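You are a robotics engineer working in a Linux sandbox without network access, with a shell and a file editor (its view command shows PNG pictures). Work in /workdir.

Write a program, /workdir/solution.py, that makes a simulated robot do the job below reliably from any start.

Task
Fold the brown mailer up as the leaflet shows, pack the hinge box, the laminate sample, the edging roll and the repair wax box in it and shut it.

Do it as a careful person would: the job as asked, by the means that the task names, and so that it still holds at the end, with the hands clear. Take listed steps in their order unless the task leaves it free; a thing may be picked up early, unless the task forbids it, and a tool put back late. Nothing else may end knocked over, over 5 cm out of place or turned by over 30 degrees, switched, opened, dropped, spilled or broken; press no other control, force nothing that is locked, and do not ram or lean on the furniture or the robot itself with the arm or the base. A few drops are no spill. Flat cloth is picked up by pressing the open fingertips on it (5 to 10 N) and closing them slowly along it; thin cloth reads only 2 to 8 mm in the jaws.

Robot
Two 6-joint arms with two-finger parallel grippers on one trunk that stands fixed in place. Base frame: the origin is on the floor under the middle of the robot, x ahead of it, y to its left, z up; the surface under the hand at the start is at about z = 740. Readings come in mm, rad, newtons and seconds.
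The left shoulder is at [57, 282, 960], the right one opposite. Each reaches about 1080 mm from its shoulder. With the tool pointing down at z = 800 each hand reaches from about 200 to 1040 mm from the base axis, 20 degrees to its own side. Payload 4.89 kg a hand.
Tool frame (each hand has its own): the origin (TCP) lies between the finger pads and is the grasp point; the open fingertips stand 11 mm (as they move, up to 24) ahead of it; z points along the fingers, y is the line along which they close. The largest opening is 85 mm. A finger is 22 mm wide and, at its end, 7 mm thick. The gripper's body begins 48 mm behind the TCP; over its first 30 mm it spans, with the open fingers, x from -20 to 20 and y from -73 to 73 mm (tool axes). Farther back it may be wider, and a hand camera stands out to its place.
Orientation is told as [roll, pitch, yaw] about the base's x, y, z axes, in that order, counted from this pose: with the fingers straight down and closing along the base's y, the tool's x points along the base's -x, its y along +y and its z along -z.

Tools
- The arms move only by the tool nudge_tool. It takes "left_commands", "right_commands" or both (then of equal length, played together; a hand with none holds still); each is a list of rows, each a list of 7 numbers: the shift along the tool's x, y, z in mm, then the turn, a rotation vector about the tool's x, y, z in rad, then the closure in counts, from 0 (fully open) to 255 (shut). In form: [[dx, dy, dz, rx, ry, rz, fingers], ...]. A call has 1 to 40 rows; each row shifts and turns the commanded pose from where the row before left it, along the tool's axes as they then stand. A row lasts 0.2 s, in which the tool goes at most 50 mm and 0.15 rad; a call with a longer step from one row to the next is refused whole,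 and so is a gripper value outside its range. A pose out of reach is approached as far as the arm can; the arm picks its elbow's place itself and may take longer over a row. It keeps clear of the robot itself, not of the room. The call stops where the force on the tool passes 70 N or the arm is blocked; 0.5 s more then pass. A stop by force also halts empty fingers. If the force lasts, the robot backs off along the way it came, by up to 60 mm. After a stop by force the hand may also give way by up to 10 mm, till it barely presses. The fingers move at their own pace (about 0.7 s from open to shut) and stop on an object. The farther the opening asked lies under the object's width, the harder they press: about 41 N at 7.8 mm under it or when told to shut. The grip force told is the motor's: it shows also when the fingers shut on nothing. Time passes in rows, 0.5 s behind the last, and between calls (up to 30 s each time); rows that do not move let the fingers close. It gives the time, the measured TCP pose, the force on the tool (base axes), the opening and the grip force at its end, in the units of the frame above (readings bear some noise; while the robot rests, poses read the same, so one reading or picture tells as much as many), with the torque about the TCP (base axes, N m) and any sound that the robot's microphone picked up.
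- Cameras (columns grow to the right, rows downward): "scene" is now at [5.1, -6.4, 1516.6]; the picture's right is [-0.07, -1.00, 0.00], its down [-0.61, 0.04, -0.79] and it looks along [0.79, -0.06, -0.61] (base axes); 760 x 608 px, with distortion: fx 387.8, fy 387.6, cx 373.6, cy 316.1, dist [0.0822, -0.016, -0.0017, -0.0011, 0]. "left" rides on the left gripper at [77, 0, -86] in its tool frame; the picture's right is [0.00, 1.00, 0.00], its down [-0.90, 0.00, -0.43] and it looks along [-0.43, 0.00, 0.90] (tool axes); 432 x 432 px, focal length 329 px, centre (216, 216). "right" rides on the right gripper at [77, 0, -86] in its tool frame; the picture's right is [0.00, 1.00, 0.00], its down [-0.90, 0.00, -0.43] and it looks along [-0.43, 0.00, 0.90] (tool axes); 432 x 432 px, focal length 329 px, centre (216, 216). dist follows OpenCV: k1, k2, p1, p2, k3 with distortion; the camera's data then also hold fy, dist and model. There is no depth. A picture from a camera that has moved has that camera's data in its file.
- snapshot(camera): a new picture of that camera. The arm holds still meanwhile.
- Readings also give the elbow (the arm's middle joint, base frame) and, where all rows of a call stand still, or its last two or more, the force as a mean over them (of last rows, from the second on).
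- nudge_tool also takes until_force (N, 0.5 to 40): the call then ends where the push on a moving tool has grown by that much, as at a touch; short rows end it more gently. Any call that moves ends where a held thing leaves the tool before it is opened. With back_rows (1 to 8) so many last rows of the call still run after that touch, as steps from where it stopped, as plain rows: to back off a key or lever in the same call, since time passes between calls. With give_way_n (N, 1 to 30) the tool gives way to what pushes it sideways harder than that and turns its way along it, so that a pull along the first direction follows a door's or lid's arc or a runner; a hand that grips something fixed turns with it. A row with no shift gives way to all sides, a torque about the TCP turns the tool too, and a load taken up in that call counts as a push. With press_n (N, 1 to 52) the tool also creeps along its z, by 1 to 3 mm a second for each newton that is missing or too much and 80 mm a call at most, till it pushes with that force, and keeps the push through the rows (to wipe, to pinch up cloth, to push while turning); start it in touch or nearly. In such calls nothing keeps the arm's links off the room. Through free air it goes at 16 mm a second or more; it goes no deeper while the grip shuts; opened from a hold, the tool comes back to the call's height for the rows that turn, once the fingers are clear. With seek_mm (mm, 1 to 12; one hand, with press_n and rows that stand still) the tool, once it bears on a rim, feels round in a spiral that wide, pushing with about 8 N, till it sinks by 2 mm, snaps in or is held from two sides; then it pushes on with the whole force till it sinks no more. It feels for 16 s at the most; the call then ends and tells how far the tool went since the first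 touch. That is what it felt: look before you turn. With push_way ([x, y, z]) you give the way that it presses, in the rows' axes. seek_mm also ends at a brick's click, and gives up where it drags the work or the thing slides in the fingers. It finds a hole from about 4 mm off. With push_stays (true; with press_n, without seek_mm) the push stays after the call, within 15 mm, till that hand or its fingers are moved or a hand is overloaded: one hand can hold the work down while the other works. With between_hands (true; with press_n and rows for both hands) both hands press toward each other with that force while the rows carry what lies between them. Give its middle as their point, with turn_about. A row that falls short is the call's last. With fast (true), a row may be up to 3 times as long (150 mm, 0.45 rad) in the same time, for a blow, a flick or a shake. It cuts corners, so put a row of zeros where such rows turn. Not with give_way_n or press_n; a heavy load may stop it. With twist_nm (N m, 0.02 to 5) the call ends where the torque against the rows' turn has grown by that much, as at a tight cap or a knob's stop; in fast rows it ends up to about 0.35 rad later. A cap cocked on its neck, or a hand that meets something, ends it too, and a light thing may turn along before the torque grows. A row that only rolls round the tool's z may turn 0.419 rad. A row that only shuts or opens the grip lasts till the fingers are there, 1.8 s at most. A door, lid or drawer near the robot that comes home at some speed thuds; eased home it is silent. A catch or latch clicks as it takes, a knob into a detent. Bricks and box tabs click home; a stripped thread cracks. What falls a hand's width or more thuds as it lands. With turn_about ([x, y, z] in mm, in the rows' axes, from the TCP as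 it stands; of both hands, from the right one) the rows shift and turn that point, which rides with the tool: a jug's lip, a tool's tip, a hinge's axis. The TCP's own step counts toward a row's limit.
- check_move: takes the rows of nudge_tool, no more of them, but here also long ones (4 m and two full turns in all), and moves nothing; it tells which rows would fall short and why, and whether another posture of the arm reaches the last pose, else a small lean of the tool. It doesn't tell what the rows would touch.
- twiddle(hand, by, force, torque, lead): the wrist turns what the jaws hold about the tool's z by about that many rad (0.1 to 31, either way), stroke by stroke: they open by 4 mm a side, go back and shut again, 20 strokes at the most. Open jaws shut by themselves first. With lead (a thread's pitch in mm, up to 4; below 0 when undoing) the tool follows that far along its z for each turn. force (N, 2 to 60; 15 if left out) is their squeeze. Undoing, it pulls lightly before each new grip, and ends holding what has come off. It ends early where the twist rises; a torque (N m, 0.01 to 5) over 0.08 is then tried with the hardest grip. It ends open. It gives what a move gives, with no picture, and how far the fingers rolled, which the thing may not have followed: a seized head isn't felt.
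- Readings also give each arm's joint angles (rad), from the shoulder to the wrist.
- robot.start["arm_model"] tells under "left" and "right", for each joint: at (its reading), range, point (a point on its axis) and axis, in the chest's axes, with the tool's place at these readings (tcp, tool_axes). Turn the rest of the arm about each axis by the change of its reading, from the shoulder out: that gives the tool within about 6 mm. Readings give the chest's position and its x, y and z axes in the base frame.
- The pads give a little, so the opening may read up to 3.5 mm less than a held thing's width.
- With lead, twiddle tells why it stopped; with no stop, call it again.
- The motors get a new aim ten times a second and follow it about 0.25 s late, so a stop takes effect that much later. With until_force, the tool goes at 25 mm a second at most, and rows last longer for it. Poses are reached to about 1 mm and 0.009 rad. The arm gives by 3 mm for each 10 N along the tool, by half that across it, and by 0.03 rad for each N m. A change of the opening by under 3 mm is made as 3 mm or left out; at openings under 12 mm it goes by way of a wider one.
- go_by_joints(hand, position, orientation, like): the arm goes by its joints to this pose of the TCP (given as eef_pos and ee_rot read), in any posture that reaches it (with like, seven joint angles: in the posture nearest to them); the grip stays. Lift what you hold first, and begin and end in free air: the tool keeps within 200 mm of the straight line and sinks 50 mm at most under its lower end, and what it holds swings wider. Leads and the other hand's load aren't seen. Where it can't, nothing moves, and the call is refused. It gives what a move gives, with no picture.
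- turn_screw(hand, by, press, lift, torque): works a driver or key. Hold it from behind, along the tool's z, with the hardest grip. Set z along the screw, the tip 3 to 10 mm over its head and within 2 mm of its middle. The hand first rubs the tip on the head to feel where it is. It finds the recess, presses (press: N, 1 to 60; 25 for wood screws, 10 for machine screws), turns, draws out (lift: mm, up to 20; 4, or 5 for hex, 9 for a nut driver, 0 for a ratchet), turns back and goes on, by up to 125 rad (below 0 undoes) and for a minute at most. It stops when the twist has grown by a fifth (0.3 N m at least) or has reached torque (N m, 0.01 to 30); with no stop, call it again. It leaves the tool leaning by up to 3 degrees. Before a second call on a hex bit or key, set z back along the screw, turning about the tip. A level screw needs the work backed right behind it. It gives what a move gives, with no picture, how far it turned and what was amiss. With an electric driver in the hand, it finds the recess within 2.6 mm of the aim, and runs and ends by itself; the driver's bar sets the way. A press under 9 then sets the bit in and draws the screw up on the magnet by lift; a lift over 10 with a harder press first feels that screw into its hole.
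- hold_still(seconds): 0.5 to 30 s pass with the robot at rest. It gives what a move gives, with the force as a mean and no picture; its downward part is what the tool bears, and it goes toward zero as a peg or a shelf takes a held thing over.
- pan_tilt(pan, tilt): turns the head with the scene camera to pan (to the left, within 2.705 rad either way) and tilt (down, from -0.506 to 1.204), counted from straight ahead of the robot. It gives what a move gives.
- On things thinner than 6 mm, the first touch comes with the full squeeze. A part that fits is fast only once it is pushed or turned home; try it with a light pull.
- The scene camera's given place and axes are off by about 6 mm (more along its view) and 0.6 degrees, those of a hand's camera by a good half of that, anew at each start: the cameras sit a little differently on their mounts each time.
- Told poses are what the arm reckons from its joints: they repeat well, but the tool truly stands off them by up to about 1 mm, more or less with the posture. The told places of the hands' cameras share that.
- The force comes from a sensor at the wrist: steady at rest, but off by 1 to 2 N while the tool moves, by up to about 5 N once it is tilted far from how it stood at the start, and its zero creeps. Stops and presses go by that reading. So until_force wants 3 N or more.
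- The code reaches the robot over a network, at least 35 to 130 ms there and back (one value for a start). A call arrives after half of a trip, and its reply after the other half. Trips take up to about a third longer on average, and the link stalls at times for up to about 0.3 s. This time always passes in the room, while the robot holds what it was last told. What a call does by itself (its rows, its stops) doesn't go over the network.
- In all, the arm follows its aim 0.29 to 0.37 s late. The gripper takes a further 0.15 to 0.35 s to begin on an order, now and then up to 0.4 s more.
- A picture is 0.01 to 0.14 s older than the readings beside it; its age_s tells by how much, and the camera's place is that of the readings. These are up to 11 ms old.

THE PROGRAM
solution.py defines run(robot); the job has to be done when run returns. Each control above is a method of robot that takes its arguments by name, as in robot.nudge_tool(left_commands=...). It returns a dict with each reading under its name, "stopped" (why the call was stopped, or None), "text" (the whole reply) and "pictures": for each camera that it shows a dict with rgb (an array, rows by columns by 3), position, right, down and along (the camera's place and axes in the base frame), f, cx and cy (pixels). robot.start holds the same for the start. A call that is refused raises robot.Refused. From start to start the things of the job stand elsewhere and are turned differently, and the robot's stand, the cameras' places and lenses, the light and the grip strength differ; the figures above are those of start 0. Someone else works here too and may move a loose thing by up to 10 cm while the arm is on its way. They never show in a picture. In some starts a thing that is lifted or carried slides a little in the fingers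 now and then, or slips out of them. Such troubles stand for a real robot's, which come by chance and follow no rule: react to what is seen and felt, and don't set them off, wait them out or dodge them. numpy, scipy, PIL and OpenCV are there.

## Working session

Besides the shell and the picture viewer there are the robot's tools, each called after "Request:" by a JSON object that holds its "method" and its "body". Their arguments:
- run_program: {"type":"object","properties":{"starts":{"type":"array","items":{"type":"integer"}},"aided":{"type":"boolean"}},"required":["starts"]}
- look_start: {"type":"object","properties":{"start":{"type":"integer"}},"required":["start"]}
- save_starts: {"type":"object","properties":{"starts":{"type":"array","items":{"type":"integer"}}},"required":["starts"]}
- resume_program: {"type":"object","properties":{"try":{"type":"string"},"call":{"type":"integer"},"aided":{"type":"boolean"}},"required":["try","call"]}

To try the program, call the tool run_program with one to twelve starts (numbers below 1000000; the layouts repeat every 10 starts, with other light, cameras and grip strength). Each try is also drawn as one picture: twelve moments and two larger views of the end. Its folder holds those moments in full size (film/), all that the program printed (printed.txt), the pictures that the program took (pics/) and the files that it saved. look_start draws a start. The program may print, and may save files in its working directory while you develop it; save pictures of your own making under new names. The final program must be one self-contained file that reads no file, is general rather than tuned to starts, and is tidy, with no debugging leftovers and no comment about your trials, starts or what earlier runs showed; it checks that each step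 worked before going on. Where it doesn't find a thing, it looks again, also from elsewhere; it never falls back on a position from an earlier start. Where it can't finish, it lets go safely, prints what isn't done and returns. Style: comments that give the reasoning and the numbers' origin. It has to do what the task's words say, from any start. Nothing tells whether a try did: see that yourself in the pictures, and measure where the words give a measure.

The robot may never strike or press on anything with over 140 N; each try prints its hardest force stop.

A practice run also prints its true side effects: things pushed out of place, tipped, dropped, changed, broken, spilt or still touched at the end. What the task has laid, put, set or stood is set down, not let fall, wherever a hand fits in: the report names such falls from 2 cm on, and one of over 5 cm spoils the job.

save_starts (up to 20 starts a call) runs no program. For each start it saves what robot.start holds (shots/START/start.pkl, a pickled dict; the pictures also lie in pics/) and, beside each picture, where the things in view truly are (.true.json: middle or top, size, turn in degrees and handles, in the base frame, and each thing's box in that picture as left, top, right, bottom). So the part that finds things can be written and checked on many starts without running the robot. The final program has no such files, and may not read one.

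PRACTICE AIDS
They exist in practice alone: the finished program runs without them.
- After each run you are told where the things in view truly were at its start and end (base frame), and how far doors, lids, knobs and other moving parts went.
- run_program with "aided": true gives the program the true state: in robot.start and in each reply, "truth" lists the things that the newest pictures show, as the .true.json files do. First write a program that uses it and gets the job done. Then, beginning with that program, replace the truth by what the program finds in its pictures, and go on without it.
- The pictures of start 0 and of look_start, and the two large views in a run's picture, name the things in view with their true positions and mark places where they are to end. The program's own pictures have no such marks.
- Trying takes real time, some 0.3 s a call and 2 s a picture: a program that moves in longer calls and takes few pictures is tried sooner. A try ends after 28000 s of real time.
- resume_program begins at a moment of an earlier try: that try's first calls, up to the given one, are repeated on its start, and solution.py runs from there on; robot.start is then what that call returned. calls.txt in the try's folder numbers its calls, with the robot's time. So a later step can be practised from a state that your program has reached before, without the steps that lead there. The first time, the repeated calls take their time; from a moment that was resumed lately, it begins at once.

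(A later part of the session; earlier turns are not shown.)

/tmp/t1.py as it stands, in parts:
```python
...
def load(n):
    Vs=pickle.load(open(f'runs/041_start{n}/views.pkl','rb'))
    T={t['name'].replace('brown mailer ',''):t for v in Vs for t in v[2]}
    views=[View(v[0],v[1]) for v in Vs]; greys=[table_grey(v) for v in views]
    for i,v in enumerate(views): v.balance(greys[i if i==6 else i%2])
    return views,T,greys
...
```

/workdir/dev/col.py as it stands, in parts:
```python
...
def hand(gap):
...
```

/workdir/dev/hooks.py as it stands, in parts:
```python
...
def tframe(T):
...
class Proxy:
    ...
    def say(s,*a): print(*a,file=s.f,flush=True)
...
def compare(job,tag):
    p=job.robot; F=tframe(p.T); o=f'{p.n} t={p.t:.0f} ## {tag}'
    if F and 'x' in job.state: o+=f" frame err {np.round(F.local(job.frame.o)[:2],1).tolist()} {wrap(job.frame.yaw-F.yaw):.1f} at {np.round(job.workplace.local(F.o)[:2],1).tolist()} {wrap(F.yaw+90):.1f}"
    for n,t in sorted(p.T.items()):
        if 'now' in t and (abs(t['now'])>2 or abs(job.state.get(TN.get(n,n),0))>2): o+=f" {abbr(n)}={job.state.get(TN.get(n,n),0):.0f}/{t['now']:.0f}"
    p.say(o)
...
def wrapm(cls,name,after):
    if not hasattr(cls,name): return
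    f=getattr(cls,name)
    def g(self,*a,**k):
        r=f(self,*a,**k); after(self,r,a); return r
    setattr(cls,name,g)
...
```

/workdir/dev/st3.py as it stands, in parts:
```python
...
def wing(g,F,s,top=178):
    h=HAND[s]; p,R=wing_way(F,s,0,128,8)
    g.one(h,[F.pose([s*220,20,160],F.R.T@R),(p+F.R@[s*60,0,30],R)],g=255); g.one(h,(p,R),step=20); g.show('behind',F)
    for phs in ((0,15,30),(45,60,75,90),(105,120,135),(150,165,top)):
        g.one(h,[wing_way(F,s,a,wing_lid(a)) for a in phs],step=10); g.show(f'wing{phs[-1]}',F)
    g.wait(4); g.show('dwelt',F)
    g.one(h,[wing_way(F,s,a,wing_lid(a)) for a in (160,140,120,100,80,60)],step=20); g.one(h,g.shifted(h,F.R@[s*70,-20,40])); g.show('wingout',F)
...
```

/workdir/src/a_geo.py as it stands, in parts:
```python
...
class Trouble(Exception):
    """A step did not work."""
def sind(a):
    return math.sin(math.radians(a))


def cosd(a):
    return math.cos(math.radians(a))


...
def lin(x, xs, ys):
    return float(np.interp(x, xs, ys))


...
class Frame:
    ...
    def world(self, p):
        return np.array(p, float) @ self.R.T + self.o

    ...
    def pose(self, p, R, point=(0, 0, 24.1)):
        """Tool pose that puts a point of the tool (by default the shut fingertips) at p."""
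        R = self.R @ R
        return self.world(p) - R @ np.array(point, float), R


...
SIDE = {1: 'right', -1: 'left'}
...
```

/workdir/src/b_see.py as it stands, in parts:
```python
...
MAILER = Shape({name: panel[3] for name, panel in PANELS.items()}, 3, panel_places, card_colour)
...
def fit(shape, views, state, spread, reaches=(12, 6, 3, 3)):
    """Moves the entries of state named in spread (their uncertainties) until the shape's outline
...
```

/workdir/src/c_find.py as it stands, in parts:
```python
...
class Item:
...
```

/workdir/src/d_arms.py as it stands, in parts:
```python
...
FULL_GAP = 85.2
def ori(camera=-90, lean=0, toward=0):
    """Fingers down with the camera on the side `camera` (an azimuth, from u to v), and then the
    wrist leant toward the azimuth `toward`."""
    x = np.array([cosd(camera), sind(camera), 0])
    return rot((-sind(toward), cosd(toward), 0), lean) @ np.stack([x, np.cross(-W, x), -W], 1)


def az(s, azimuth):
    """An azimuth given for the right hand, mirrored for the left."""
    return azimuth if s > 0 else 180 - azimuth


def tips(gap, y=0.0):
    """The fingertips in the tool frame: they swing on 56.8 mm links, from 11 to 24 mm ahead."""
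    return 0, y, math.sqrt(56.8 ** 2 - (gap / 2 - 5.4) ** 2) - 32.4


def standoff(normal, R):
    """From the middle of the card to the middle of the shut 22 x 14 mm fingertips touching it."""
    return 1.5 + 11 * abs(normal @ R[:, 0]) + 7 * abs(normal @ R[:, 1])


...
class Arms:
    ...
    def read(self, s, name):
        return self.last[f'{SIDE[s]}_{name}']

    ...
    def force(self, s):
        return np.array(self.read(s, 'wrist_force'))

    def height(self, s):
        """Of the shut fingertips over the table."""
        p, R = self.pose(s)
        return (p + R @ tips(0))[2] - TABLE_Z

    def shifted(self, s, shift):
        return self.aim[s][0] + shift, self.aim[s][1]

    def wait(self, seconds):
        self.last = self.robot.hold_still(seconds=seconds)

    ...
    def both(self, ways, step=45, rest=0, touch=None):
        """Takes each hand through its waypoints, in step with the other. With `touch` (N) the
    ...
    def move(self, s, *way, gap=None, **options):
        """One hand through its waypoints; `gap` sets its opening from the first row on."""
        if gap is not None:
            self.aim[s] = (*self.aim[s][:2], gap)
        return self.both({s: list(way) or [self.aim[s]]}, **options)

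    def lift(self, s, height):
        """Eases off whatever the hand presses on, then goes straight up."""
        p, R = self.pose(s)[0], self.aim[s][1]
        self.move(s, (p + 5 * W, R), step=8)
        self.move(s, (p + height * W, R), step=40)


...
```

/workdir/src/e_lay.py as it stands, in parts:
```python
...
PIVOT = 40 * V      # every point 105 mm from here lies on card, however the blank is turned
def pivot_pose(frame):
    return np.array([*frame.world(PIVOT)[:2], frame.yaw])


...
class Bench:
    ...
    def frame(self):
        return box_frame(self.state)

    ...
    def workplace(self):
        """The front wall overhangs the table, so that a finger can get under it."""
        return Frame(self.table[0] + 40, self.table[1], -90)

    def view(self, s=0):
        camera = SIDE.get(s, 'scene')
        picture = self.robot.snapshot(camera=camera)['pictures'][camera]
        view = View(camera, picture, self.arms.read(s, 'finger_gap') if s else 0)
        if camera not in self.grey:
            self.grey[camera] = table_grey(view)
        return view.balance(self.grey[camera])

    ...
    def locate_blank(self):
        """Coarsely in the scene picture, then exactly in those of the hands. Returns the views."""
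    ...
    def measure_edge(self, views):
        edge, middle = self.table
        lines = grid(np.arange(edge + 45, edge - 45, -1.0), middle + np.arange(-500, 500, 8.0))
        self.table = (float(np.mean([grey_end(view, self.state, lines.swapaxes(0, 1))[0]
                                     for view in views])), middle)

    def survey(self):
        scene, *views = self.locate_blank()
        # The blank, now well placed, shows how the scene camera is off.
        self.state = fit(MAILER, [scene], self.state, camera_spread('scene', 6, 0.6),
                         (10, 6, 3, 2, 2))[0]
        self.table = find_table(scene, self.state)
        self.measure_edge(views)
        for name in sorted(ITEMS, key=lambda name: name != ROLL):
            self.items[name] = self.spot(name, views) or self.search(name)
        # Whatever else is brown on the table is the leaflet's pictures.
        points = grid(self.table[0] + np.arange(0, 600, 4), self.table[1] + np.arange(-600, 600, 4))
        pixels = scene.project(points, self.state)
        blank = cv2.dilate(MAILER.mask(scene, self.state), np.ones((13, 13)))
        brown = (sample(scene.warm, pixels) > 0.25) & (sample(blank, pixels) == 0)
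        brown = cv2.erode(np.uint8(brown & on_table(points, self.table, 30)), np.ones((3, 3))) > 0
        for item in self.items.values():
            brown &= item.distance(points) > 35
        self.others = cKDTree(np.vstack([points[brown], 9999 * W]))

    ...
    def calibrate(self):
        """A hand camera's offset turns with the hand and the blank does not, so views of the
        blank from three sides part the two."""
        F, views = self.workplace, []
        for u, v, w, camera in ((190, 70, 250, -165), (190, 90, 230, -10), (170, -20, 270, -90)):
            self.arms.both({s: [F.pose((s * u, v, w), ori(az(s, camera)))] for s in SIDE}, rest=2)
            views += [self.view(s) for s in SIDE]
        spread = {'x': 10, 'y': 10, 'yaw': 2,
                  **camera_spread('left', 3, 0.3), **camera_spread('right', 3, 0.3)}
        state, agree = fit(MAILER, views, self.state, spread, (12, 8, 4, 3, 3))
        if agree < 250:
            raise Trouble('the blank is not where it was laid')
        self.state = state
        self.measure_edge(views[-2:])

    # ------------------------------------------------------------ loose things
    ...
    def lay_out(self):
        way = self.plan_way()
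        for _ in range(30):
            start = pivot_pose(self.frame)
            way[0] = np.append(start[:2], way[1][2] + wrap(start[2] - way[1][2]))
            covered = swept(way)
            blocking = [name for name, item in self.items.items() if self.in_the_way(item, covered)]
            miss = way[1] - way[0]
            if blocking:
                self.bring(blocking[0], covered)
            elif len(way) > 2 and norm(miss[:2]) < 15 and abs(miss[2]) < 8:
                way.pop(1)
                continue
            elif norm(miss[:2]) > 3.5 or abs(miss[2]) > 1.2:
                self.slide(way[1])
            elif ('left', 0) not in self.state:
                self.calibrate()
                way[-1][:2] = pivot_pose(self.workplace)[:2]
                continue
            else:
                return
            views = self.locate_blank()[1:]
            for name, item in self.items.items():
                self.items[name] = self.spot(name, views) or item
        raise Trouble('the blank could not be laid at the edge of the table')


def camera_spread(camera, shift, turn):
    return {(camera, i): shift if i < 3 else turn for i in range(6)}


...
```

```bash
cd /workdir; grep "##\|slide\|TEXT" runs/042_start8/log.txt | cut -c1-170 | head -70; grep -h "## \(calib\|end\|way\)" runs/042_start[29]/log.txt;  grep -h "check" runs/042_start8/log.txt | head -3
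```

```text
4 t=2 ## locate_blank table [588.6, -73.7] frame err [-3.6, 2.5] -0.1 at [6.3, 248.3] -138.5
4 ## survey edgin [-177, 340, 9] err [2.1, -4.6] 0 tilt 0 misfit 0.9
4 ## survey hinge [331, -48, 9] err [4.0, -0.3] 0.0 tilt 0 misfit 1.2
4 ## survey repai [244, -114, 8] err [2.2, 1.8] 4.2 tilt 0 misfit 2.5
4 ## survey lamin [-210, 226, 9] err [-1.1, -3.2] -0.4 tilt 0 misfit 1.3
## way [[847.0, -111.0, 131.0], [657.0, -86.0, 270.0]]
7 ## spot hinge hinge [331, -48, 9] err [2.1, 5.6] 0.6 tilt 0 misfit 0.5
10 ## spot hinge hinge [331, -48, 9] err [1.7, 5.8] 0.4 tilt 0 misfit 0.5
14 take:811 L[334,-52,20]F[0,0,0]g38/0 | [4,-3,1]y1  TEXT ['stopped in row 2 (left hand): the held thing left the tool; the commanded pose is now the measured one']
20 ## spot hinge hinge [331, -47, 9] err [2.4, 5.7] 0.4 tilt 0 misfit 0.5
23 ## spot hinge hinge [331, -47, 9] err [2.1, 5.8] 0.3 tilt 0 misfit 0.6
37 t=42 ## locate_blank table [577.3, -86.0] frame err [-5.1, -0.6] -1.1 at [-6.0, 259.7] -138.0
40 ## spot repai repai [247, -108, 8] err [4.7, 2.0] 0.3 tilt 0 misfit 0.4
43 ## spot repai repai [247, -108, 8] err [4.7, 1.7] 0.7 tilt 0 misfit 0.5
57 t=65 ## locate_blank table [577.3, -86.0] frame err [-4.7, -0.3] -1.0 at [-6.0, 259.7] -138.0
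60 ## spot lamin lamin [-211, 228, 9] err [1.0, -2.6] 0.7 tilt 0 misfit 0.7
63 ## spot lamin lamin [-211, 228, 9] err [0.6, -2.6] 0.7 tilt 0 misfit 0.6
77 t=91 ## locate_blank table [577.3, -86.0] frame err [-4.7, -0.1] -1.0 at [-6.0, 259.7] -138.0
78 slide:895 L[43,-55,13]F[1,-1,0] R[-42,136,12]F[0,-1,0] | [5,0,1]y1 
79 slide:896 L[42,-56,6]F[2,1,9] R[-42,136,5]F[2,2,10] | [5,0,1]y1 
80 slide:897 L[152,55,6]F[-2,-6,9] R[-50,116,5]F[-2,3,11] | [45,7,1]y20 
81 slide:898 L[153,57,40]F[0,0,-2] R[-48,116,40]F[1,0,0] | [47,7,2]y20 
85 t=107 ## locate_blank table [577.3, -86.0] frame err [-4.3, -0.0] -0.6 at [-33.0, 226.4] -118.9
86 slide:895 L[9,-65,12]F[0,0,0] R[-8,145,13]F[1,-1,0] | [4,0,2]y0 
87 slide:896 L[8,-65,6]F[3,0,10] R[-8,145,5]F[2,1,12] | [4,0,1]y0 
88 slide:897 L[145,10,5]F[-7,-4,10] R[-21,135,5]F[4,0,11] | [52,4,2]y22 
89 slide:898 L[149,12,39]F[1,-1,-2] R[-22,135,40]F[0,-1,0] | [56,5,2]y23 
93 t=122 ## locate_blank table [577.3, -86.0] frame err [-3.2, 1.5] -0.4 at [-53.9, 179.1] -96.3
94 slide:895 L[-33,-60,11]F[1,0,-1] R[33,140,12]F[0,-1,0] | [4,-2,2]y1 
95 slide:896 L[-33,-61,6]F[3,-1,13] R[33,140,5]F[2,-1,13] | [4,-2,1]y1 
96 slide:897 L[122,-37,6]F[-7,-3,13] R[16,146,5]F[5,5,13] | [42,-2,2]y18 
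97 slide:898 L[126,-36,38]F[0,0,-1] R[16,143,40]F[0,-1,-1] | [42,-2,2]y18 
101 t=137 ## locate_blank table [577.3, -86.0] frame err [-0.1, 3.9] -0.0 at [-59.1, 140.6] -78.8
102 slide:895 L[-62,-46,11]F[0,0,-1] R[63,124,12]F[-1,-1,0] | [0,-4,2]y-0 
103 slide:896 L[-62,-46,6]F[3,-2,13] R[63,124,5]F[2,-1,14] | [0,-4,1]y-0 
104 slide:897 L[92,-67,6]F[-8,-1,14] R[47,140,5]F[7,2,14] | [10,-1,2]y6 
105 slide:898 L[96,-66,38]F[0,0,-1] R[46,138,39]F[0,-1,0] | [10,-1,2]y6 
109 t=153 ## locate_blank table [577.3, -86.0] frame err [0.0, 4.0] -0.1 at [-54.0, 131.2] -73.3
110 slide:895 L[-69,-39,10]F[0,0,-1] R[71,119,12]F[-1,-1,0] | [-1,-4,2]y0 
111 slide:896 L[-69,-39,5]F[2,-2,15] R[71,119,5]F[2,-2,15] | [-1,-4,1]y0 
112 slide:897 L[83,-76,6]F[-8,-1,14] R[56,133,5]F[5,2,14] | [40,-13,2]y21 
113 slide:898 L[86,-76,38]F[0,0,-1] R[56,131,39]F[0,-1,-1] | [42,-13,2]y21 
117 t=168 ## locate_blank table [577.3, -86.0] frame err [1.8, 3.7] 0.1 at [-51.3, 88.6] -51.7
118 slide:895 L[-93,-8,10]F[0,0,0] R[95,87,11]F[0,0,0] | [-2,-3,2]y-0 
119 slide:896 L[-93,-8,5]F[2,-3,15] R[95,87,5]F[1,-2,12] | [-2,-3,1]y-0 
120 slide:897 L[38,-94,5]F[-9,1,16] R[92,110,5]F[5,-1,15] | [48,-25,1]y28 
121 slide:898 L[43,-96,38]F[0,-1,-1] R[91,109,39]F[-1,-1,-1] | [50,-27,2]y28 
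125 t=183 ## locate_blank table [577.3, -86.0] frame err [-1.8, 3.8] -0.4 at [-37.2, 33.7] -23.6
128 ## spot hinge hinge [-279, -80, 9] err [1.6, 5.8] 0.4 tilt 0 misfit 0.5
131 ## spot hinge hinge [-279, -80, 9] err [1.4, 5.9] 0.4 tilt 0 misfit 0.6
145 t=208 ## locate_blank table [577.3, -86.0] frame err [-2.0, 3.8] -0.3 at [-37.2, 33.7] -23.6
146 slide:895 L[-103,17,10]F[-1,0,-1] R[104,61,11]F[0,0,0] | [2,-4,2]y-0 
147 slide:896 L[-103,17,6]F[0,-4,16] R[104,61,5]F[0,-2,15] | [2,-4,1]y-0 
148 slide:897 L[-54,-44,6]F[-7,3,15] R[118,76,5]F[-3,-4,15] | [37,-22,1]y18 
149 slide:898 L[-52,-46,38]F[0,0,-1] R[120,77,39]F[0,0,-1] | [38,-23,2]y19 
153 t=222 ## locate_blank table [577.3, -86.0] frame err [-0.4, 3.2] -0.6 at [-11.8, 2.1] -5.1
154 slide:895 L[-105,33,10]F[-1,0,0] R[106,44,11]F[0,0,0] | [0,-4,2]y1 
155 slide:896 L[-105,33,5]F[-2,-3,17] R[106,43,5]F[0,-2,18] | [0,-4,1]y1 
156 slide:897 L[-98,22,6]F[-6,6,16] R[111,48,5]F[-5,-6,16] | [7,-6,1]y5 
157 slide:898 L[-96,18,37]F[0,0,-1] R[113,49,38]F[-1,1,-1] | [10,-7,2]y5 
161 t=234 ## locate_blank table [577.3, -86.0] frame err [-0.0, 3.2] -0.6 at [-3.1, -1.9] -0.8
162 slide:895 L[-106,37,9]F[-1,0,0] R[106,39,11]F[-1,0,0] | [0,-4,2]y0 
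163 slide:896 L[-105,37,6]F[-3,-4,16] R[106,39,5]F[0,-2,18] | [0,-4,1]y0 
164 slide:897 L[-105,37,6]F[-5,6,15] R[106,39,5]F[-5,-4,18] | [0,-4,1]y0 
165 slide:898 L[-104,33,37]F[0,0,-2] R[108,40,38]F[-1,0,-1] | [2,-5,2]y1 
169 t=246 ## locate_blank table [577.3, -86.0] frame err [-0.2, 3.6] -0.6 at [-1.0, -3.2] 0.0
178 t=259 ## calibrate table [574.7, -86.0] frame err [-0.7, 0.2] 0.1 at [-1.0, -0.6] 0.0
178 t=259 ## end frame err [-0.7, 0.2] 0.1 at [-1.0, -0.6] 0.0
## way [[800.0, -39.0, -125.0], [655.0, -24.0, -90.0]]
57 t=82 ## calibrate table [575.0, -23.6] frame err [-0.1, 0.0] -0.3 at [0.9, -4.1] -0.7
65 t=93 ## end frame err [0.2, 0.6] -0.1 at [0.4, -2.0] -0.0
## way [[768.0, -190.0, 7.0], [726.0, -194.0, 7.0], [726.0, -194.0, -90.0], [656.0, -134.0, -90.0]]
129 t=178 ## calibrate table [575.8, -134.1] frame err [0.3, 1.4] 0.1 at [0.5, -0.0] 0.9
129 t=178 ## end frame err [0.3, 1.4] 0.1 at [0.5, -0.0] 0.9
5 grasp:775 check every row is in reach
8 grasp:775 check every row is in reach
18 grasp:775 check every row is in reach
```

```bash
cd /workdir && python3 - <<'E'
s=open('src/e_lay.py').read()
s=s.replace("""        scene, *views = self.locate_blank()
        # The blank""","""        scene, *views = self.locate_blank()
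        self.calibrate()
        # The blank""")
s=s.replace("""        F, views = self.workplace, []
""","""        F, views = Frame(self.workplace.x, self.frame.world(PIVOT)[1], -90), []
        F = Frame(F.x, min(max(F.y, self.table[1] - 60), self.table[1] + 60), -90)
""")
s=s.replace("""        self.state = state
        self.measure_edge(views[-2:])
""","""        self.state = state
""")
s=s.replace("""            elif ('left', 0) not in self.state:
                self.calibrate()
                way[-1][:2] = pivot_pose(self.workplace)[:2]
                continue
            else:
                return
""","""            else:
                # Here the cameras see the blank as they will see it while it is folded.
                self.calibrate()
                self.state = fit(MAILER, [self.locate_blank()[0]], self.state,
                                 camera_spread('scene', 4, 0.4), (4, 2, 2))[0]
                return
""")
s=s.replace("""                self.state = fit(MAILER, [self.locate_blank()[0]], self.state,
                                 camera_spread('scene', 4, 0.4), (4, 2, 2))[0]
""","""                scene = self.locate_blank()[0]
                self.state = fit(MAILER, [scene], self.state, camera_spread('scene', 4, 0.4),
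                                 (4, 2, 2))[0]
""")
open('src/e_lay.py','w').write(s)
E
cat > src/f_fold.py <<'E'


# ---------------------------------------------------------------- folding the tray
# A crease springs back to about 0.57 of the angle it was held at for a few seconds, and it can
# go no further than 162 degrees. So whatever is to stand at 90 is folded right over first.
# One hand always presses the base onto the table while the other folds.

def behind_panel(F, crease, out, angle, radius, R, along, clear=0.0):
    """Shut fingertips on the outer face of a panel that lay along `out` and is raised by angle."""
    direction, normal = out * cosd(angle) + W * sind(angle), out * sind(angle) - W * cosd(angle)
    return F.pose(np.add(crease, along) + direction * radius
                  + normal * (standoff(normal, R) + clear), R)


def back_wall_way(F, angle):
    """The finger lifts wall and lid together, then moves down onto the wall to fold it over."""
    R = ori(180, lin(angle, (95, 135), (50, 42)), lin(angle, (90, 115), (0, 55)))
    return behind_panel(F, (0, 64, 1.5), V, angle, lin(angle, (105, 122), (135, 50)), R,
                        U * lin(angle, (95, 130), (72, 40)),
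                        lin(angle, (0, 60, 90, 100, 120), (0, 0, 5, 5, 0)))


def front_wall_way(F, angle):
    R = ori(-90, lin(angle, (20, 90), (45, 25)), lin(angle, (20, 90), (-90, -40)))
    return behind_panel(F, (0, -64, 1.5), -V, angle, 47, R, 32 * U)


def ear_way(F, s, end, angle):
    """An ear of the back (end = 1) or front (-1) wall, which stands, swung about its upright crease.
    The hand twists and leans as it goes, to keep its body off the lid and the other hand."""
    if end > 0:
        R = ori(az(s, lin(angle, (30, 100), (0, -70))), lin(angle, (60, 130), (35, 25)),
                az(s, lin(angle, (-50, 0, 90, 130), (20, 0, -50, -80))))
    else:
        R = ori(az(s, lin(angle, (0, 120), (-90, -20))), 15, az(s, lin(angle, (60, 140), (-20, 50))))
    direction = np.array([s * cosd(angle), -end * sind(angle), 0])
    normal = np.array([s * sind(angle), end * cosd(angle), 0])
    return F.pose((100 * s, 64 * end, 26) + lin(angle, (-55, -20), (66, 44)) * direction
                  + normal * standoff(normal, R), R)


def side_wall_way(F, s, angle):
    """The side of the fingers, slanting up from the table's edge, under the outer wall's front."""
    k = 1.5 + 15.5 * cosd(angle) + 9 * sind(angle)
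    p = (s * (103.4 + 52 * cosd(angle) + k * sind(angle)), -65.5,
         1.5 + 52 * sind(angle) - k * cosd(angle))
    return F.pose(p, ori(-90, 45, az(s, lin(angle, (30, 90), (-90, -55)))), (0, 0, 16.1))


def inner_wall_way(F, s, angle, gap):
    """The outer finger's tip on the inner wall, turned about the 6.8 mm wide top of the wall."""
    radius = lin(angle, (0, 90), (46, 44)) + 6.8
    p = (s * (103.4 - radius * sind(angle) + 1.5 * cosd(angle)), -22,
         64.4 + radius * cosd(angle) + 1.5 * sind(angle))
    return F.pose(p, ori(), tips(gap, s * (gap / 2 + 7)))


def astride(F, s, gap, w, outer, v):
    """Fingers astride the double wall, the outer pad at u = outer."""
    return (*F.pose((s * (outer - max(gap, 10) / 2), v, w), ori(), tips(gap)), gap)


class Tray(Bench):
    def press_base(self, s, u, v, R, depth=20, gap=0):
        """Aims `depth` under the base; the arm gives about 1.8 N a mm, so that is 30 to 35 N."""
        F, low = self.frame, 3 + 11 * abs(R[2, 0]) + (7 + gap / 2) * abs(R[2, 1])
        self.arms.move(s, F.pose((u, v, low + 8), R, tips(gap)), step=30)
        self.arms.move(s, F.pose((u, v, low), R, tips(gap)),
                       F.pose((u, v - 0.2 * depth, low - depth), R, tips(gap)), step=5)
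        if self.arms.force(s)[2] < 6:
            raise Trouble('the hand does not bear on the base')

    def hold_flat(self, s):
        """Leaning to its own side, clear of both long walls as they fold over."""
        R = ori(-90, 30, az(s, -8))
        self.arms.move(s, self.frame.pose((s * 70, 0, 110), R), gap=0)
        self.press_base(s, s * 25, 18, R)

    def hold_inside(self, s):
        """Nearly upright, between the ears that are already in."""
        R = ori(az(-s, -60), 15, az(-s, 185))
        self.arms.move(s, self.frame.pose((s * 45, 12, 120), R), gap=0)
        self.press_base(s, s * 20, 12, R, 18)

    def stand_by(self, s):
        self.arms.move(s, self.frame.pose((s * 220, -10, 160), ori(-90, 20, az(s, 0))), rest=1)

    def change_hands(self, s):
        """Hand s takes over the holding."""
        self.arms.lift(-s, 110)
        self.stand_by(-s)
        self.hold_inside(s)

    def crease(self, s):
        """Presses a wall that is folded over down to its stop, and gives the crease time to set."""
        for _ in range(5):
            if self.arms.height(s) < 24 or self.arms.force(s)[2] > 50:
                break
            self.arms.move(s, self.arms.shifted(s, -5 * W), step=5)
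        self.arms.wait(4)

    def fold_back_wall(self):
        """Pressing on the overhanging front wall tips the blank over the table's edge like a
        seesaw. That lifts the lid, and the right hand slips under its wing."""
        arms, F, wide = self.arms, self.frame, tips(FULL_GAP)
        scoop, steep, flat = ori(180, 50, 0), ori(-90, 25, -90), ori(-90, 40, -90)
        arms.both({-1: [(*F.pose((0, -112, w), steep, wide), FULL_GAP) for w in (80, 14)],
                   1: [(*F.pose((175, 199, 130), scoop), 0)]})
        arms.move(-1, *[F.pose((0, v, w), steep, wide)
                        for v, w in ((-112, 7), (-111, -6), (-107, -20))], step=5)
        arms.move(1, *[F.pose((u, 199, w), scoop) for u, w in ((175, 55), (130, 13), (105, 13))],
                  step=15)
        arms.move(-1, F.pose((0, -111, -6), steep, wide), F.pose((0, -112, 15), steep, wide), step=5)
        arms.move(-1, F.pose((0, -100, 50), steep, wide), F.pose((0, -10, 45), flat, wide))
        arms.move(-1, F.pose((0, -10, 22), flat, wide), step=6)
        self.press_base(-1, 0, -10, flat, gap=FULL_GAP)
        arms.move(1, F.pose((72, 199, 13), scoop), step=10)
        self.look([0], {'back': (0, 15)})
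        F = self.frame
        arms.move(1, *[back_wall_way(F, a) for a in (*range(10, 100, 10), *range(100, 140, 5),
                                                     145, 155, 165, 175, 180)], step=12)
        self.crease(1)
        arms.move(1, *[back_wall_way(F, a) for a in (170, 155, *range(140, 70, -10))], step=14)
        arms.move(1, arms.shifted(1, F.R @ (110, 10, 20)), step=25)
        arms.lift(-1, 90)
        arms.move(1, F.pose((220, 20, 200), scoop))
        self.stand_by(1)
        self.state['back'] = 92
        self.look([1, 0], {'back': (0, 130), 'lid': (-40, 40), 'right wing': (0, 60)})

    def fold_front_wall(self):
        arms, F, R = self.arms, self.frame, ori(-90, 45, -90)
        arms.move(1, F.pose((32, -160, 100), R), F.pose((32, -150, -25), R), gap=0)
        arms.move(1, *[front_wall_way(F, a) for a in (-22, -10, *range(0, 136, 15), 145, 155, 168, 180)],
                  step=10)
        self.crease(1)
        arms.move(1, *[front_wall_way(F, a) for a in (170, 155, 140, 120, 100, 80)], step=10)
        arms.move(1, arms.shifted(1, F.R @ (0, -10, 70)), step=25)
        self.stand_by(1)
        self.state['front'] = 92
        self.look([1, 0], {'front': (0, 130)})

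    def fold_ear(self, s, end):
        """The finger comes in from the side, well behind the ear."""
        arms, F = self.arms, self.frame
        p, R = ear_way(F, s, end, -55)
        arms.move(s, (F.pose((s * 220, 0, 130), F.R.T @ R)[0], R), (p + F.R @ (s * 75, 0, 70), R), gap=0)
        arms.move(s, *[(p + F.R @ (s * u, end * v, 0), R) for u, v in ((50, 8), (0, 8), (0, 0))], step=25)
        arms.move(s, *[ear_way(F, s, end, a) for a in (-40, -20, *range(0, 151, 15), 162)],
                  step=15, rest=10)
        arms.move(s, *[ear_way(F, s, end, a) for a in (140, 120, 100, 80)], step=25)
        arms.move(s, arms.shifted(s, F.R @ (s * 40, -15 * (end > 0), 80)))
        self.stand_by(s)
        name = f"{SIDE[s]} {'back' if end > 0 else 'front'} ear"
        self.state[name] = 90
        self.look([s, 0], {name: (0, 100)})

    def square_walls(self, s):
        """A long wall that leans out would carry its ears past the side wall's ends."""
        arms, F, R, Q = self.arms, self.frame, ori(-90, 25, az(s, -60)), ori(-90, 40, az(s, 0))
        arms.move(s, F.pose((s * 70, -100, 100), R), F.pose((s * 60, -95, 48), R))
        arms.move(s, F.pose((s * 60, -73, 48), R), step=6, rest=2)
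        arms.move(s, F.pose((s * 60, -95, 48), R), F.pose((s * 100, -95, 110), R),
                  *[F.pose((s * u, v, w), Q) for u, v, w in ((215, 20, 150), (200, 140, 145),
                                                             (125, 140, 140))])
        arms.move(s, F.pose((s * 125, 78, 148), Q), step=10)
        arms.move(s, F.pose((s * 125, 135, 140), Q), F.pose((s * 200, 135, 145), Q), step=15)
        arms.move(s, F.pose((s * 200, -40, 140), Q))

    def bend_wing_back(self, s):
        """Folding the back wall by the lid leaves the wing bent into the inner wall's way."""
        arms, F, R = self.arms, self.frame, ori(-90, 15, az(s, -60))
        arms.move(s, F.pose((s * 135, 0, 150), R), F.pose((s * 128, 25, 112), R), gap=0)
        arms.move(s, F.pose((s * 128, 100, 104), R), step=12, rest=5)
        arms.move(s, F.pose((s * 128, 25, 112), R), step=20)
        self.state[SIDE[s] + ' wing'] = 0

    def roll_side(self, s):
        """Raises the outer wall, tips the inner wall over the ears with one finger, closes the
        fingers astride both to bring it down, and pushes till its two tabs click into the base."""
        arms, F = self.arms, self.frame
        p, R = side_wall_way(F, s, -8)
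        arms.move(s, (p + F.R @ (0, -50, 110), R), (p + F.R @ (0, -40, 0), R), gap=0)
        arms.move(s, (p, R), step=12)
        arms.move(s, *[side_wall_way(F, s, a) for a in (*np.linspace(-8, 50, 6), 60, 70, 80, 87)], step=8)
        arms.move(s, F.pose((s * 120, -55, 105), ori(-90, 30, az(s, -55))),
                  F.pose((s * 142, -22, 112), ori()), step=15)
        arms.move(s, gap=55)
        arms.move(s, *[inner_wall_way(F, s, a, 55) for a in (0, 10, 20, 30, 45, 60, 75, 90)], step=8)
        arms.clicks = 0
        arms.move(s, *[astride(F, s, *a) for a in (
            (55, 56, 111, -22), (55, 42, 108, -22), (45, 32, 106, -18), (36, 22, 106, -12),
            (28, 17, 106, -8), (20, 17, 105.5, -8), (13, 17, 105.5, -8))], step=5, rest=1)
        for top in (17, 26, 26):
            arms.move(s, astride(F, s, 6, top, 105.5, -8), step=5, rest=2)
            for w in range(top - 14, top - 40, -5):
                arms.move(s, astride(F, s, 6, w, 105.5, -8), step=4)
                if arms.clicks >= 2 or arms.force(s)[2] > 48 or arms.height(s) < 7:
                    break
            arms.move(s, (arms.pose(s)[0] + W, arms.aim[s][1]), step=8)
            if arms.clicks >= 2:
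                self.state.update({f'{SIDE[s]} {name}': 90 for name in ('outer', 'top', 'inner')})
                return
            arms.move(s, gap=14)
            arms.move(s, astride(F, s, 14, 26, 105.5, -8), step=5)
        raise Trouble(f'the tabs of the {SIDE[s]} wall did not click home')

    def let_wall_go(self, s):
        self.arms.move(s, gap=24)
        self.arms.lift(s, 100)

    def flatten_top(self, s):
        """The pinch leaves the top of the wall sloping by 10 degrees."""
        arms, F = self.arms, self.frame
        arms.move(s, (*F.pose((s * 99, -15, 85), ori()), 0), rest=2)
        arms.move(s, F.pose((s * 99, -15, 52), ori()), step=4, rest=8)
        arms.lift(s, 50)

    def slide_in(self, s):
        """With the wall still pinched, draws the tray wholly onto the table."""
        arms, F = self.arms, self.frame
        arms.lift(-s, 110)
        self.stand_by(-s)
        shift = self.table[0] + 80 - F.x
        arms.move(s, arms.shifted(s, shift * U), step=8)
        self.state['x'] += shift

    def look(self, eyes, angles):
        [self.view(s) for s in eyes]
E
cat > dev/run.py <<'E'
def steps(j):
    return [('survey',j.survey),('lay',j.lay_out),('back',j.fold_back_wall),('hold',lambda:(j.hold_flat(-1),j.look([1,0],{}))),('front',j.fold_front_wall),
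     ('rbe',lambda:j.fold_ear(1,1)),('rfe',lambda:j.fold_ear(1,-1)),('swap',lambda:(j.change_hands(1),j.look([-1,0],{}))),('lbe',lambda:j.fold_ear(-1,1)),('lfe',lambda:j.fold_ear(-1,-1)),
     ('square',lambda:(j.square_walls(-1),j.stand_by(-1),j.look([-1,0],{}))),('lroll',lambda:(j.roll_side(-1),j.let_wall_go(-1),j.flatten_top(-1),j.stand_by(-1),j.look([-1,0],{}))),
     ('swap2',lambda:(j.change_hands(-1),j.look([1,0],{}))),('wingb',lambda:j.bend_wing_back(1)),('rroll',lambda:(j.roll_side(1),j.slide_in(1),j.let_wall_go(1),j.flatten_top(1),j.stand_by(1),j.look([1,-1,0],{})))]
def _look(j,r,a):
    compare(j,'look'); F=tframe(j.robot.T)
    if F: j.state.update(x=F.x,y=F.y,yaw=F.yaw)
wrapm(Tray,'look',_look)
RESUME=None
def run(robot):
    p=Proxy(robot); first=0
    if RESUME:
        d=pickle.load(open(f'/workdir/runs/{RESUME[0]}/s_{RESUME[1]}.pkl','rb'))
        if 'left_eef_pos' not in p.start: p.start=robot.hold_still(seconds=0.5); d['n']+=1
    j=Tray(p); p.job=j
    if RESUME: j.__dict__.update(d['job']); j.arms.aim=d['aim']; p.n=d['n']; first=d['i']; j.items={k:Item(k,*v) for k,v in d['items'].items()}
    try:
        for i,(name,f) in list(enumerate(steps(j)))[first:]:
            pickle.dump({'job':{k:v for k,v in j.__dict__.items() if k not in('robot','arms','items')},'items':{k:(v.size,*v.xy,v.frame.yaw) for k,v in j.items.items()},'aim':j.arms.aim,'n':p.n,'i':i},open(f's_{name}.pkl','wb'))
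            p.say('#### step',name,'after call',p.n); f()
        print('done',p.t)
    except Trouble as e:
        print('TROUBLE',name,e); p.say(traceback.format_exc())
E
./mk
```

```text
(no output)
```

Request:
{"method": "run_program", "body": {"starts": [0,1], "aided": true}}

```text
start 0: the program ran to its end; ended at 356 s after 203 calls; force stops 0; side effects: none; picture: runs/043_start0/film.png
truly, at the start (base frame, mm): brown mailer middle [732.0, -31.0, 741.0], turned -113.0 degrees; hinge box middle [770.0, 417.0, 749.0], turned -20.0 degrees; brown mailer inside top [736.0, -32.0, 743.0], turned -113.0 degrees; laminate sample middle [858.0, -321.0, 749.0], turned 146.0 degrees; edging roll middle [678.0, -456.0, 749.0], turned -45.0 degrees; repair wax box middle [623.0, 159.0, 748.0], turned -150.0 degrees; brown mailer left front ear middle [696.0, 124.0, 741.0], turned to -0.0 degrees (shut 90.0, open 0.0); brown mailer right inner wall middle [651.0, -218.0, 741.0], turned to 0.0 degrees (shut 90.0, open 0.0); brown mailer right wall top middle [665.0, -187.0, 741.0], turned to 0.0 degrees (shut 90.0, open 0.0); brown mailer right outer wall middle [679.0, -155.0, 741.0], turned to 0.0 degrees (shut 90.0, open 0.0); brown mailer right back ear middle [768.0, -186.0, 741.0], turned to 0.0 degrees (shut 90.0, open 0.0); brown mailer left inner wall middle [813.0, 157.0, 741.0], turned to 0.0 degrees (shut 90.0, open 0.0); brown mailer left wall top middle [799.0, 125.0, 741.0], turned to 0.0 degrees (shut 90.0, open 0.0); brown mailer left outer wall middle [785.0, 93.0, 741.0], turned to 0.0 degrees (shut 90.0, open 0.0); brown mailer right front ear middle [595.0, -112.0, 741.0], turned to -0.0 degrees (shut 90.0, open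 0.0); brown mailer right lid wing middle [862.0, -212.0, 741.0], turned to 0.0 degrees (shut 90.0, open 0.0)
truly, at the end (base frame, mm): brown mailer middle [659.0, -31.0, 741.0], turned -89.0 degrees; hinge box middle [770.0, 417.0, 749.0], turned -20.0 degrees; brown mailer inside top [663.0, -31.0, 743.0], turned -89.0 degrees; laminate sample middle [858.0, -321.0, 749.0], turned 146.0 degrees; edging roll middle [678.0, -456.0, 749.0], turned -45.0 degrees; repair wax box middle [695.0, 277.0, 748.0], turned -149.0 degrees; brown mailer right lid wing middle [755.0, -145.0, 861.0], turned to -4.2 degrees (shut 90.0, open 0.0); brown mailer right wall top middle [660.0, -131.0, 804.0], turned to 93.8 degrees (shut 90.0, open 0.0); brown mailer left wall top middle [658.0, 70.0, 804.0], turned to 92.8 degrees (shut 90.0, open 0.0); brown mailer right outer wall middle [660.0, -134.0, 773.0], turned to 89.6 degrees (shut 90.0, open 0.0); brown mailer left lid wing middle [750.0, 86.0, 862.0], turned to 1.3 degrees (shut 90.0, open 0.0); brown mailer right inner wall middle [660.0, -127.0, 773.0], turned to 85.5 degrees (shut 90.0, open 0.0); brown mailer left outer wall middle [658.0, 73.0, 773.0], turned to 89.6 degrees (shut 90.0, open 0.0); brown mailer left inner wall middle [658.0, 66.0, 773.0], turned to 86.5 degrees (shut 90.0, open 0.0); brown mailer lid middle [751.0, -30.0, 860.0], turned to -25.8 degrees (shut 90.0, open 0.0); brown mailer tuck flap middle [792.0, -29.0, 941.0], turned to -0.0 degrees (shut 90.0, open 0.0)
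truly, parts that move: brown mailer left front ear turns from 90 (shut) to 0 (open) degrees: -0 at the start, -78.9 to 159.2 on the way, 89.6 at the end; brown mailer right inner wall turns from 90 (shut) to 0 (open) degrees: 0 at the start, 0 to 109.4 on the way, 85.5 at the end; brown mailer right wall top turns from 90 (shut) to 0 (open) degrees: 0 at the start, 0 to 94.3 on the way, 93.8 at the end; brown mailer right outer wall turns from 90 (shut) to 0 (open) degrees: 0 at the start, 0 to 90.4 on the way, 89.6 at the end; brown mailer right back ear turns from 90 (shut) to 0 (open) degrees: 0 at the start, -78.9 to 157.8 on the way, 89.6 at the end; brown mailer left inner wall turns from 90 (shut) to 0 (open) degrees: 0 at the start, 0 to 110.7 on the way, 86.5 at the end; brown mailer left wall top turns from 90 (shut) to 0 (open) degrees: 0 at the start, 0 to 94 on the way, 92.8 at the end; brown mailer left outer wall turns from 90 (shut) to 0 (open) degrees: 0 at the start, 0 to 90.4 on the way, 89.6 at the end
done 355.5

start 1: the program ran to its end; ended at 175 s after 107 calls; force stops 1, the hardest at 70 N; side effects: spares mailer is still touched; spares mailer front is still touched; picture: runs/043_start1/film.png
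truly, at the start (base frame, mm): brown mailer middle [753.0, -91.0, 741.0], turned -112.0 degrees; hinge box middle [892.0, 211.0, 749.0], turned 38.0 degrees; brown mailer inside top [757.0, -93.0, 743.0], turned -112.0 degrees; laminate sample middle [969.0, -405.0, 749.0], turned -93.0 degrees; edging roll middle [825.0, -462.0, 749.0], turned -170.0 degrees; repair wax box middle [750.0, 348.0, 748.0], turned 64.0 degrees; brown mailer right inner wall middle [678.0, -281.0, 741.0], turned to 0.0 degrees (shut 90.0, open 0.0); brown mailer right wall top middle [690.0, -249.0, 741.0], turned to 0.0 degrees (shut 90.0, open 0.0); brown mailer right outer wall middle [703.0, -217.0, 741.0], turned to 0.0 degrees (shut 90.0, open 0.0); brown mailer right back ear middle [793.0, -246.0, 741.0], turned to 0.0 degrees (shut 90.0, open 0.0); brown mailer right front ear middle [618.0, -176.0, 741.0], turned to -0.0 degrees (shut 90.0, open 0.0); brown mailer right lid wing middle [888.0, -270.0, 741.0], turned to 0.0 degrees (shut 90.0, open 0.0); brown mailer left front ear middle [714.0, 63.0, 741.0], turned to -0.0 degrees (shut 90.0, open 0.0); brown mailer front wall middle [665.0, -56.0, 741.0], turned to 0.0 degrees (shut 90.0, open 0.0); brown mailer back wall middle [842.0, -127.0, 741.0], turned to -0.0 degrees (shut 90.0, open 0.0)
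truly, at the end (base frame, mm): brown mailer middle [665.0, -79.0, 741.0], turned -88.0 degrees; hinge box middle [746.0, 229.0, 749.0], turned 37.0 degrees; brown mailer inside top [669.0, -79.0, 743.0], turned -88.0 degrees; laminate sample middle [969.0, -405.0, 749.0], turned -93.0 degrees; edging roll middle [825.0, -462.0, 749.0], turned -170.0 degrees; repair wax box middle [750.0, 348.0, 748.0], turned 64.0 degrees; brown mailer front wall middle [624.0, -80.0, 763.0], turned to 137.2 degrees (shut 90.0, open 0.0); brown mailer back wall middle [730.0, -77.0, 773.0], turned to 88.3 degrees (shut 90.0, open 0.0); brown mailer right front ear middle [624.0, -208.0, 765.0], turned to -8.3 degrees (shut 90.0, open 0.0); brown mailer left outer wall middle [661.0, 56.0, 742.0], turned to 0.2 degrees (shut 90.0, open 0.0); brown mailer left front ear middle [616.0, 48.0, 765.0], turned to -8.3 degrees (shut 90.0, open 0.0); brown mailer left back ear middle [746.0, 45.0, 771.0], turned to -43.6 degrees (shut 90.0, open 0.0); brown mailer right outer wall middle [669.0, -214.0, 742.0], turned to 0.1 degrees (shut 90.0, open 0.0); brown mailer lid middle [760.0, -76.0, 860.0], turned to -25.8 degrees (shut 90.0, open 0.0); brown mailer left wall top middle [660.0, 91.0, 742.0], turned to 0.0 degrees (shut 90.0, open 0.0); brown mailer right wall top middle [670.0, -248.0, 742.0], turned to 0.0 degrees (shut 90.0, open 0.0)
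truly, parts that move: brown mailer right inner wall turns from 90 (shut) to 0 (open) degrees: 0 at the start, 0 to 0 on the way, 0 at the end; brown mailer right wall top turns from 90 (shut) to 0 (open) degrees: 0 at the start, 0 to 0 on the way, 0 at the end; brown mailer right outer wall turns from 90 (shut) to 0 (open) degrees: 0 at the start, 0 to 0.1 on the way, 0.1 at the end; brown mailer right back ear turns from 90 (shut) to 0 (open) degrees: 0 at the start, -78.9 to 0 on the way, -43.7 at the end; brown mailer right front ear turns from 90 (shut) to 0 (open) degrees: -0 at the start, -9.2 to -0 on the way, -8.3 at the end; brown mailer right lid wing turns from 90 (shut) to 0 (open) degrees: 0 at the start, 0 to 54.8 on the way, 32.5 at the end; brown mailer left front ear turns from 90 (shut) to 0 (open) degrees: -0 at the start, -9.2 to -0 on the way, -8.3 at the end; brown mailer front wall turns from 90 (shut) to 0 (open) degrees: 0 at the start, -2 to 137.5 on the way, 137.2 at the end
TROUBLE front the arm was stopped: stopped in row 29 (left hand): the force on the tool passed its limit at 70 N (the readings are from after the stop); the commanded pose is now the measured one
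```

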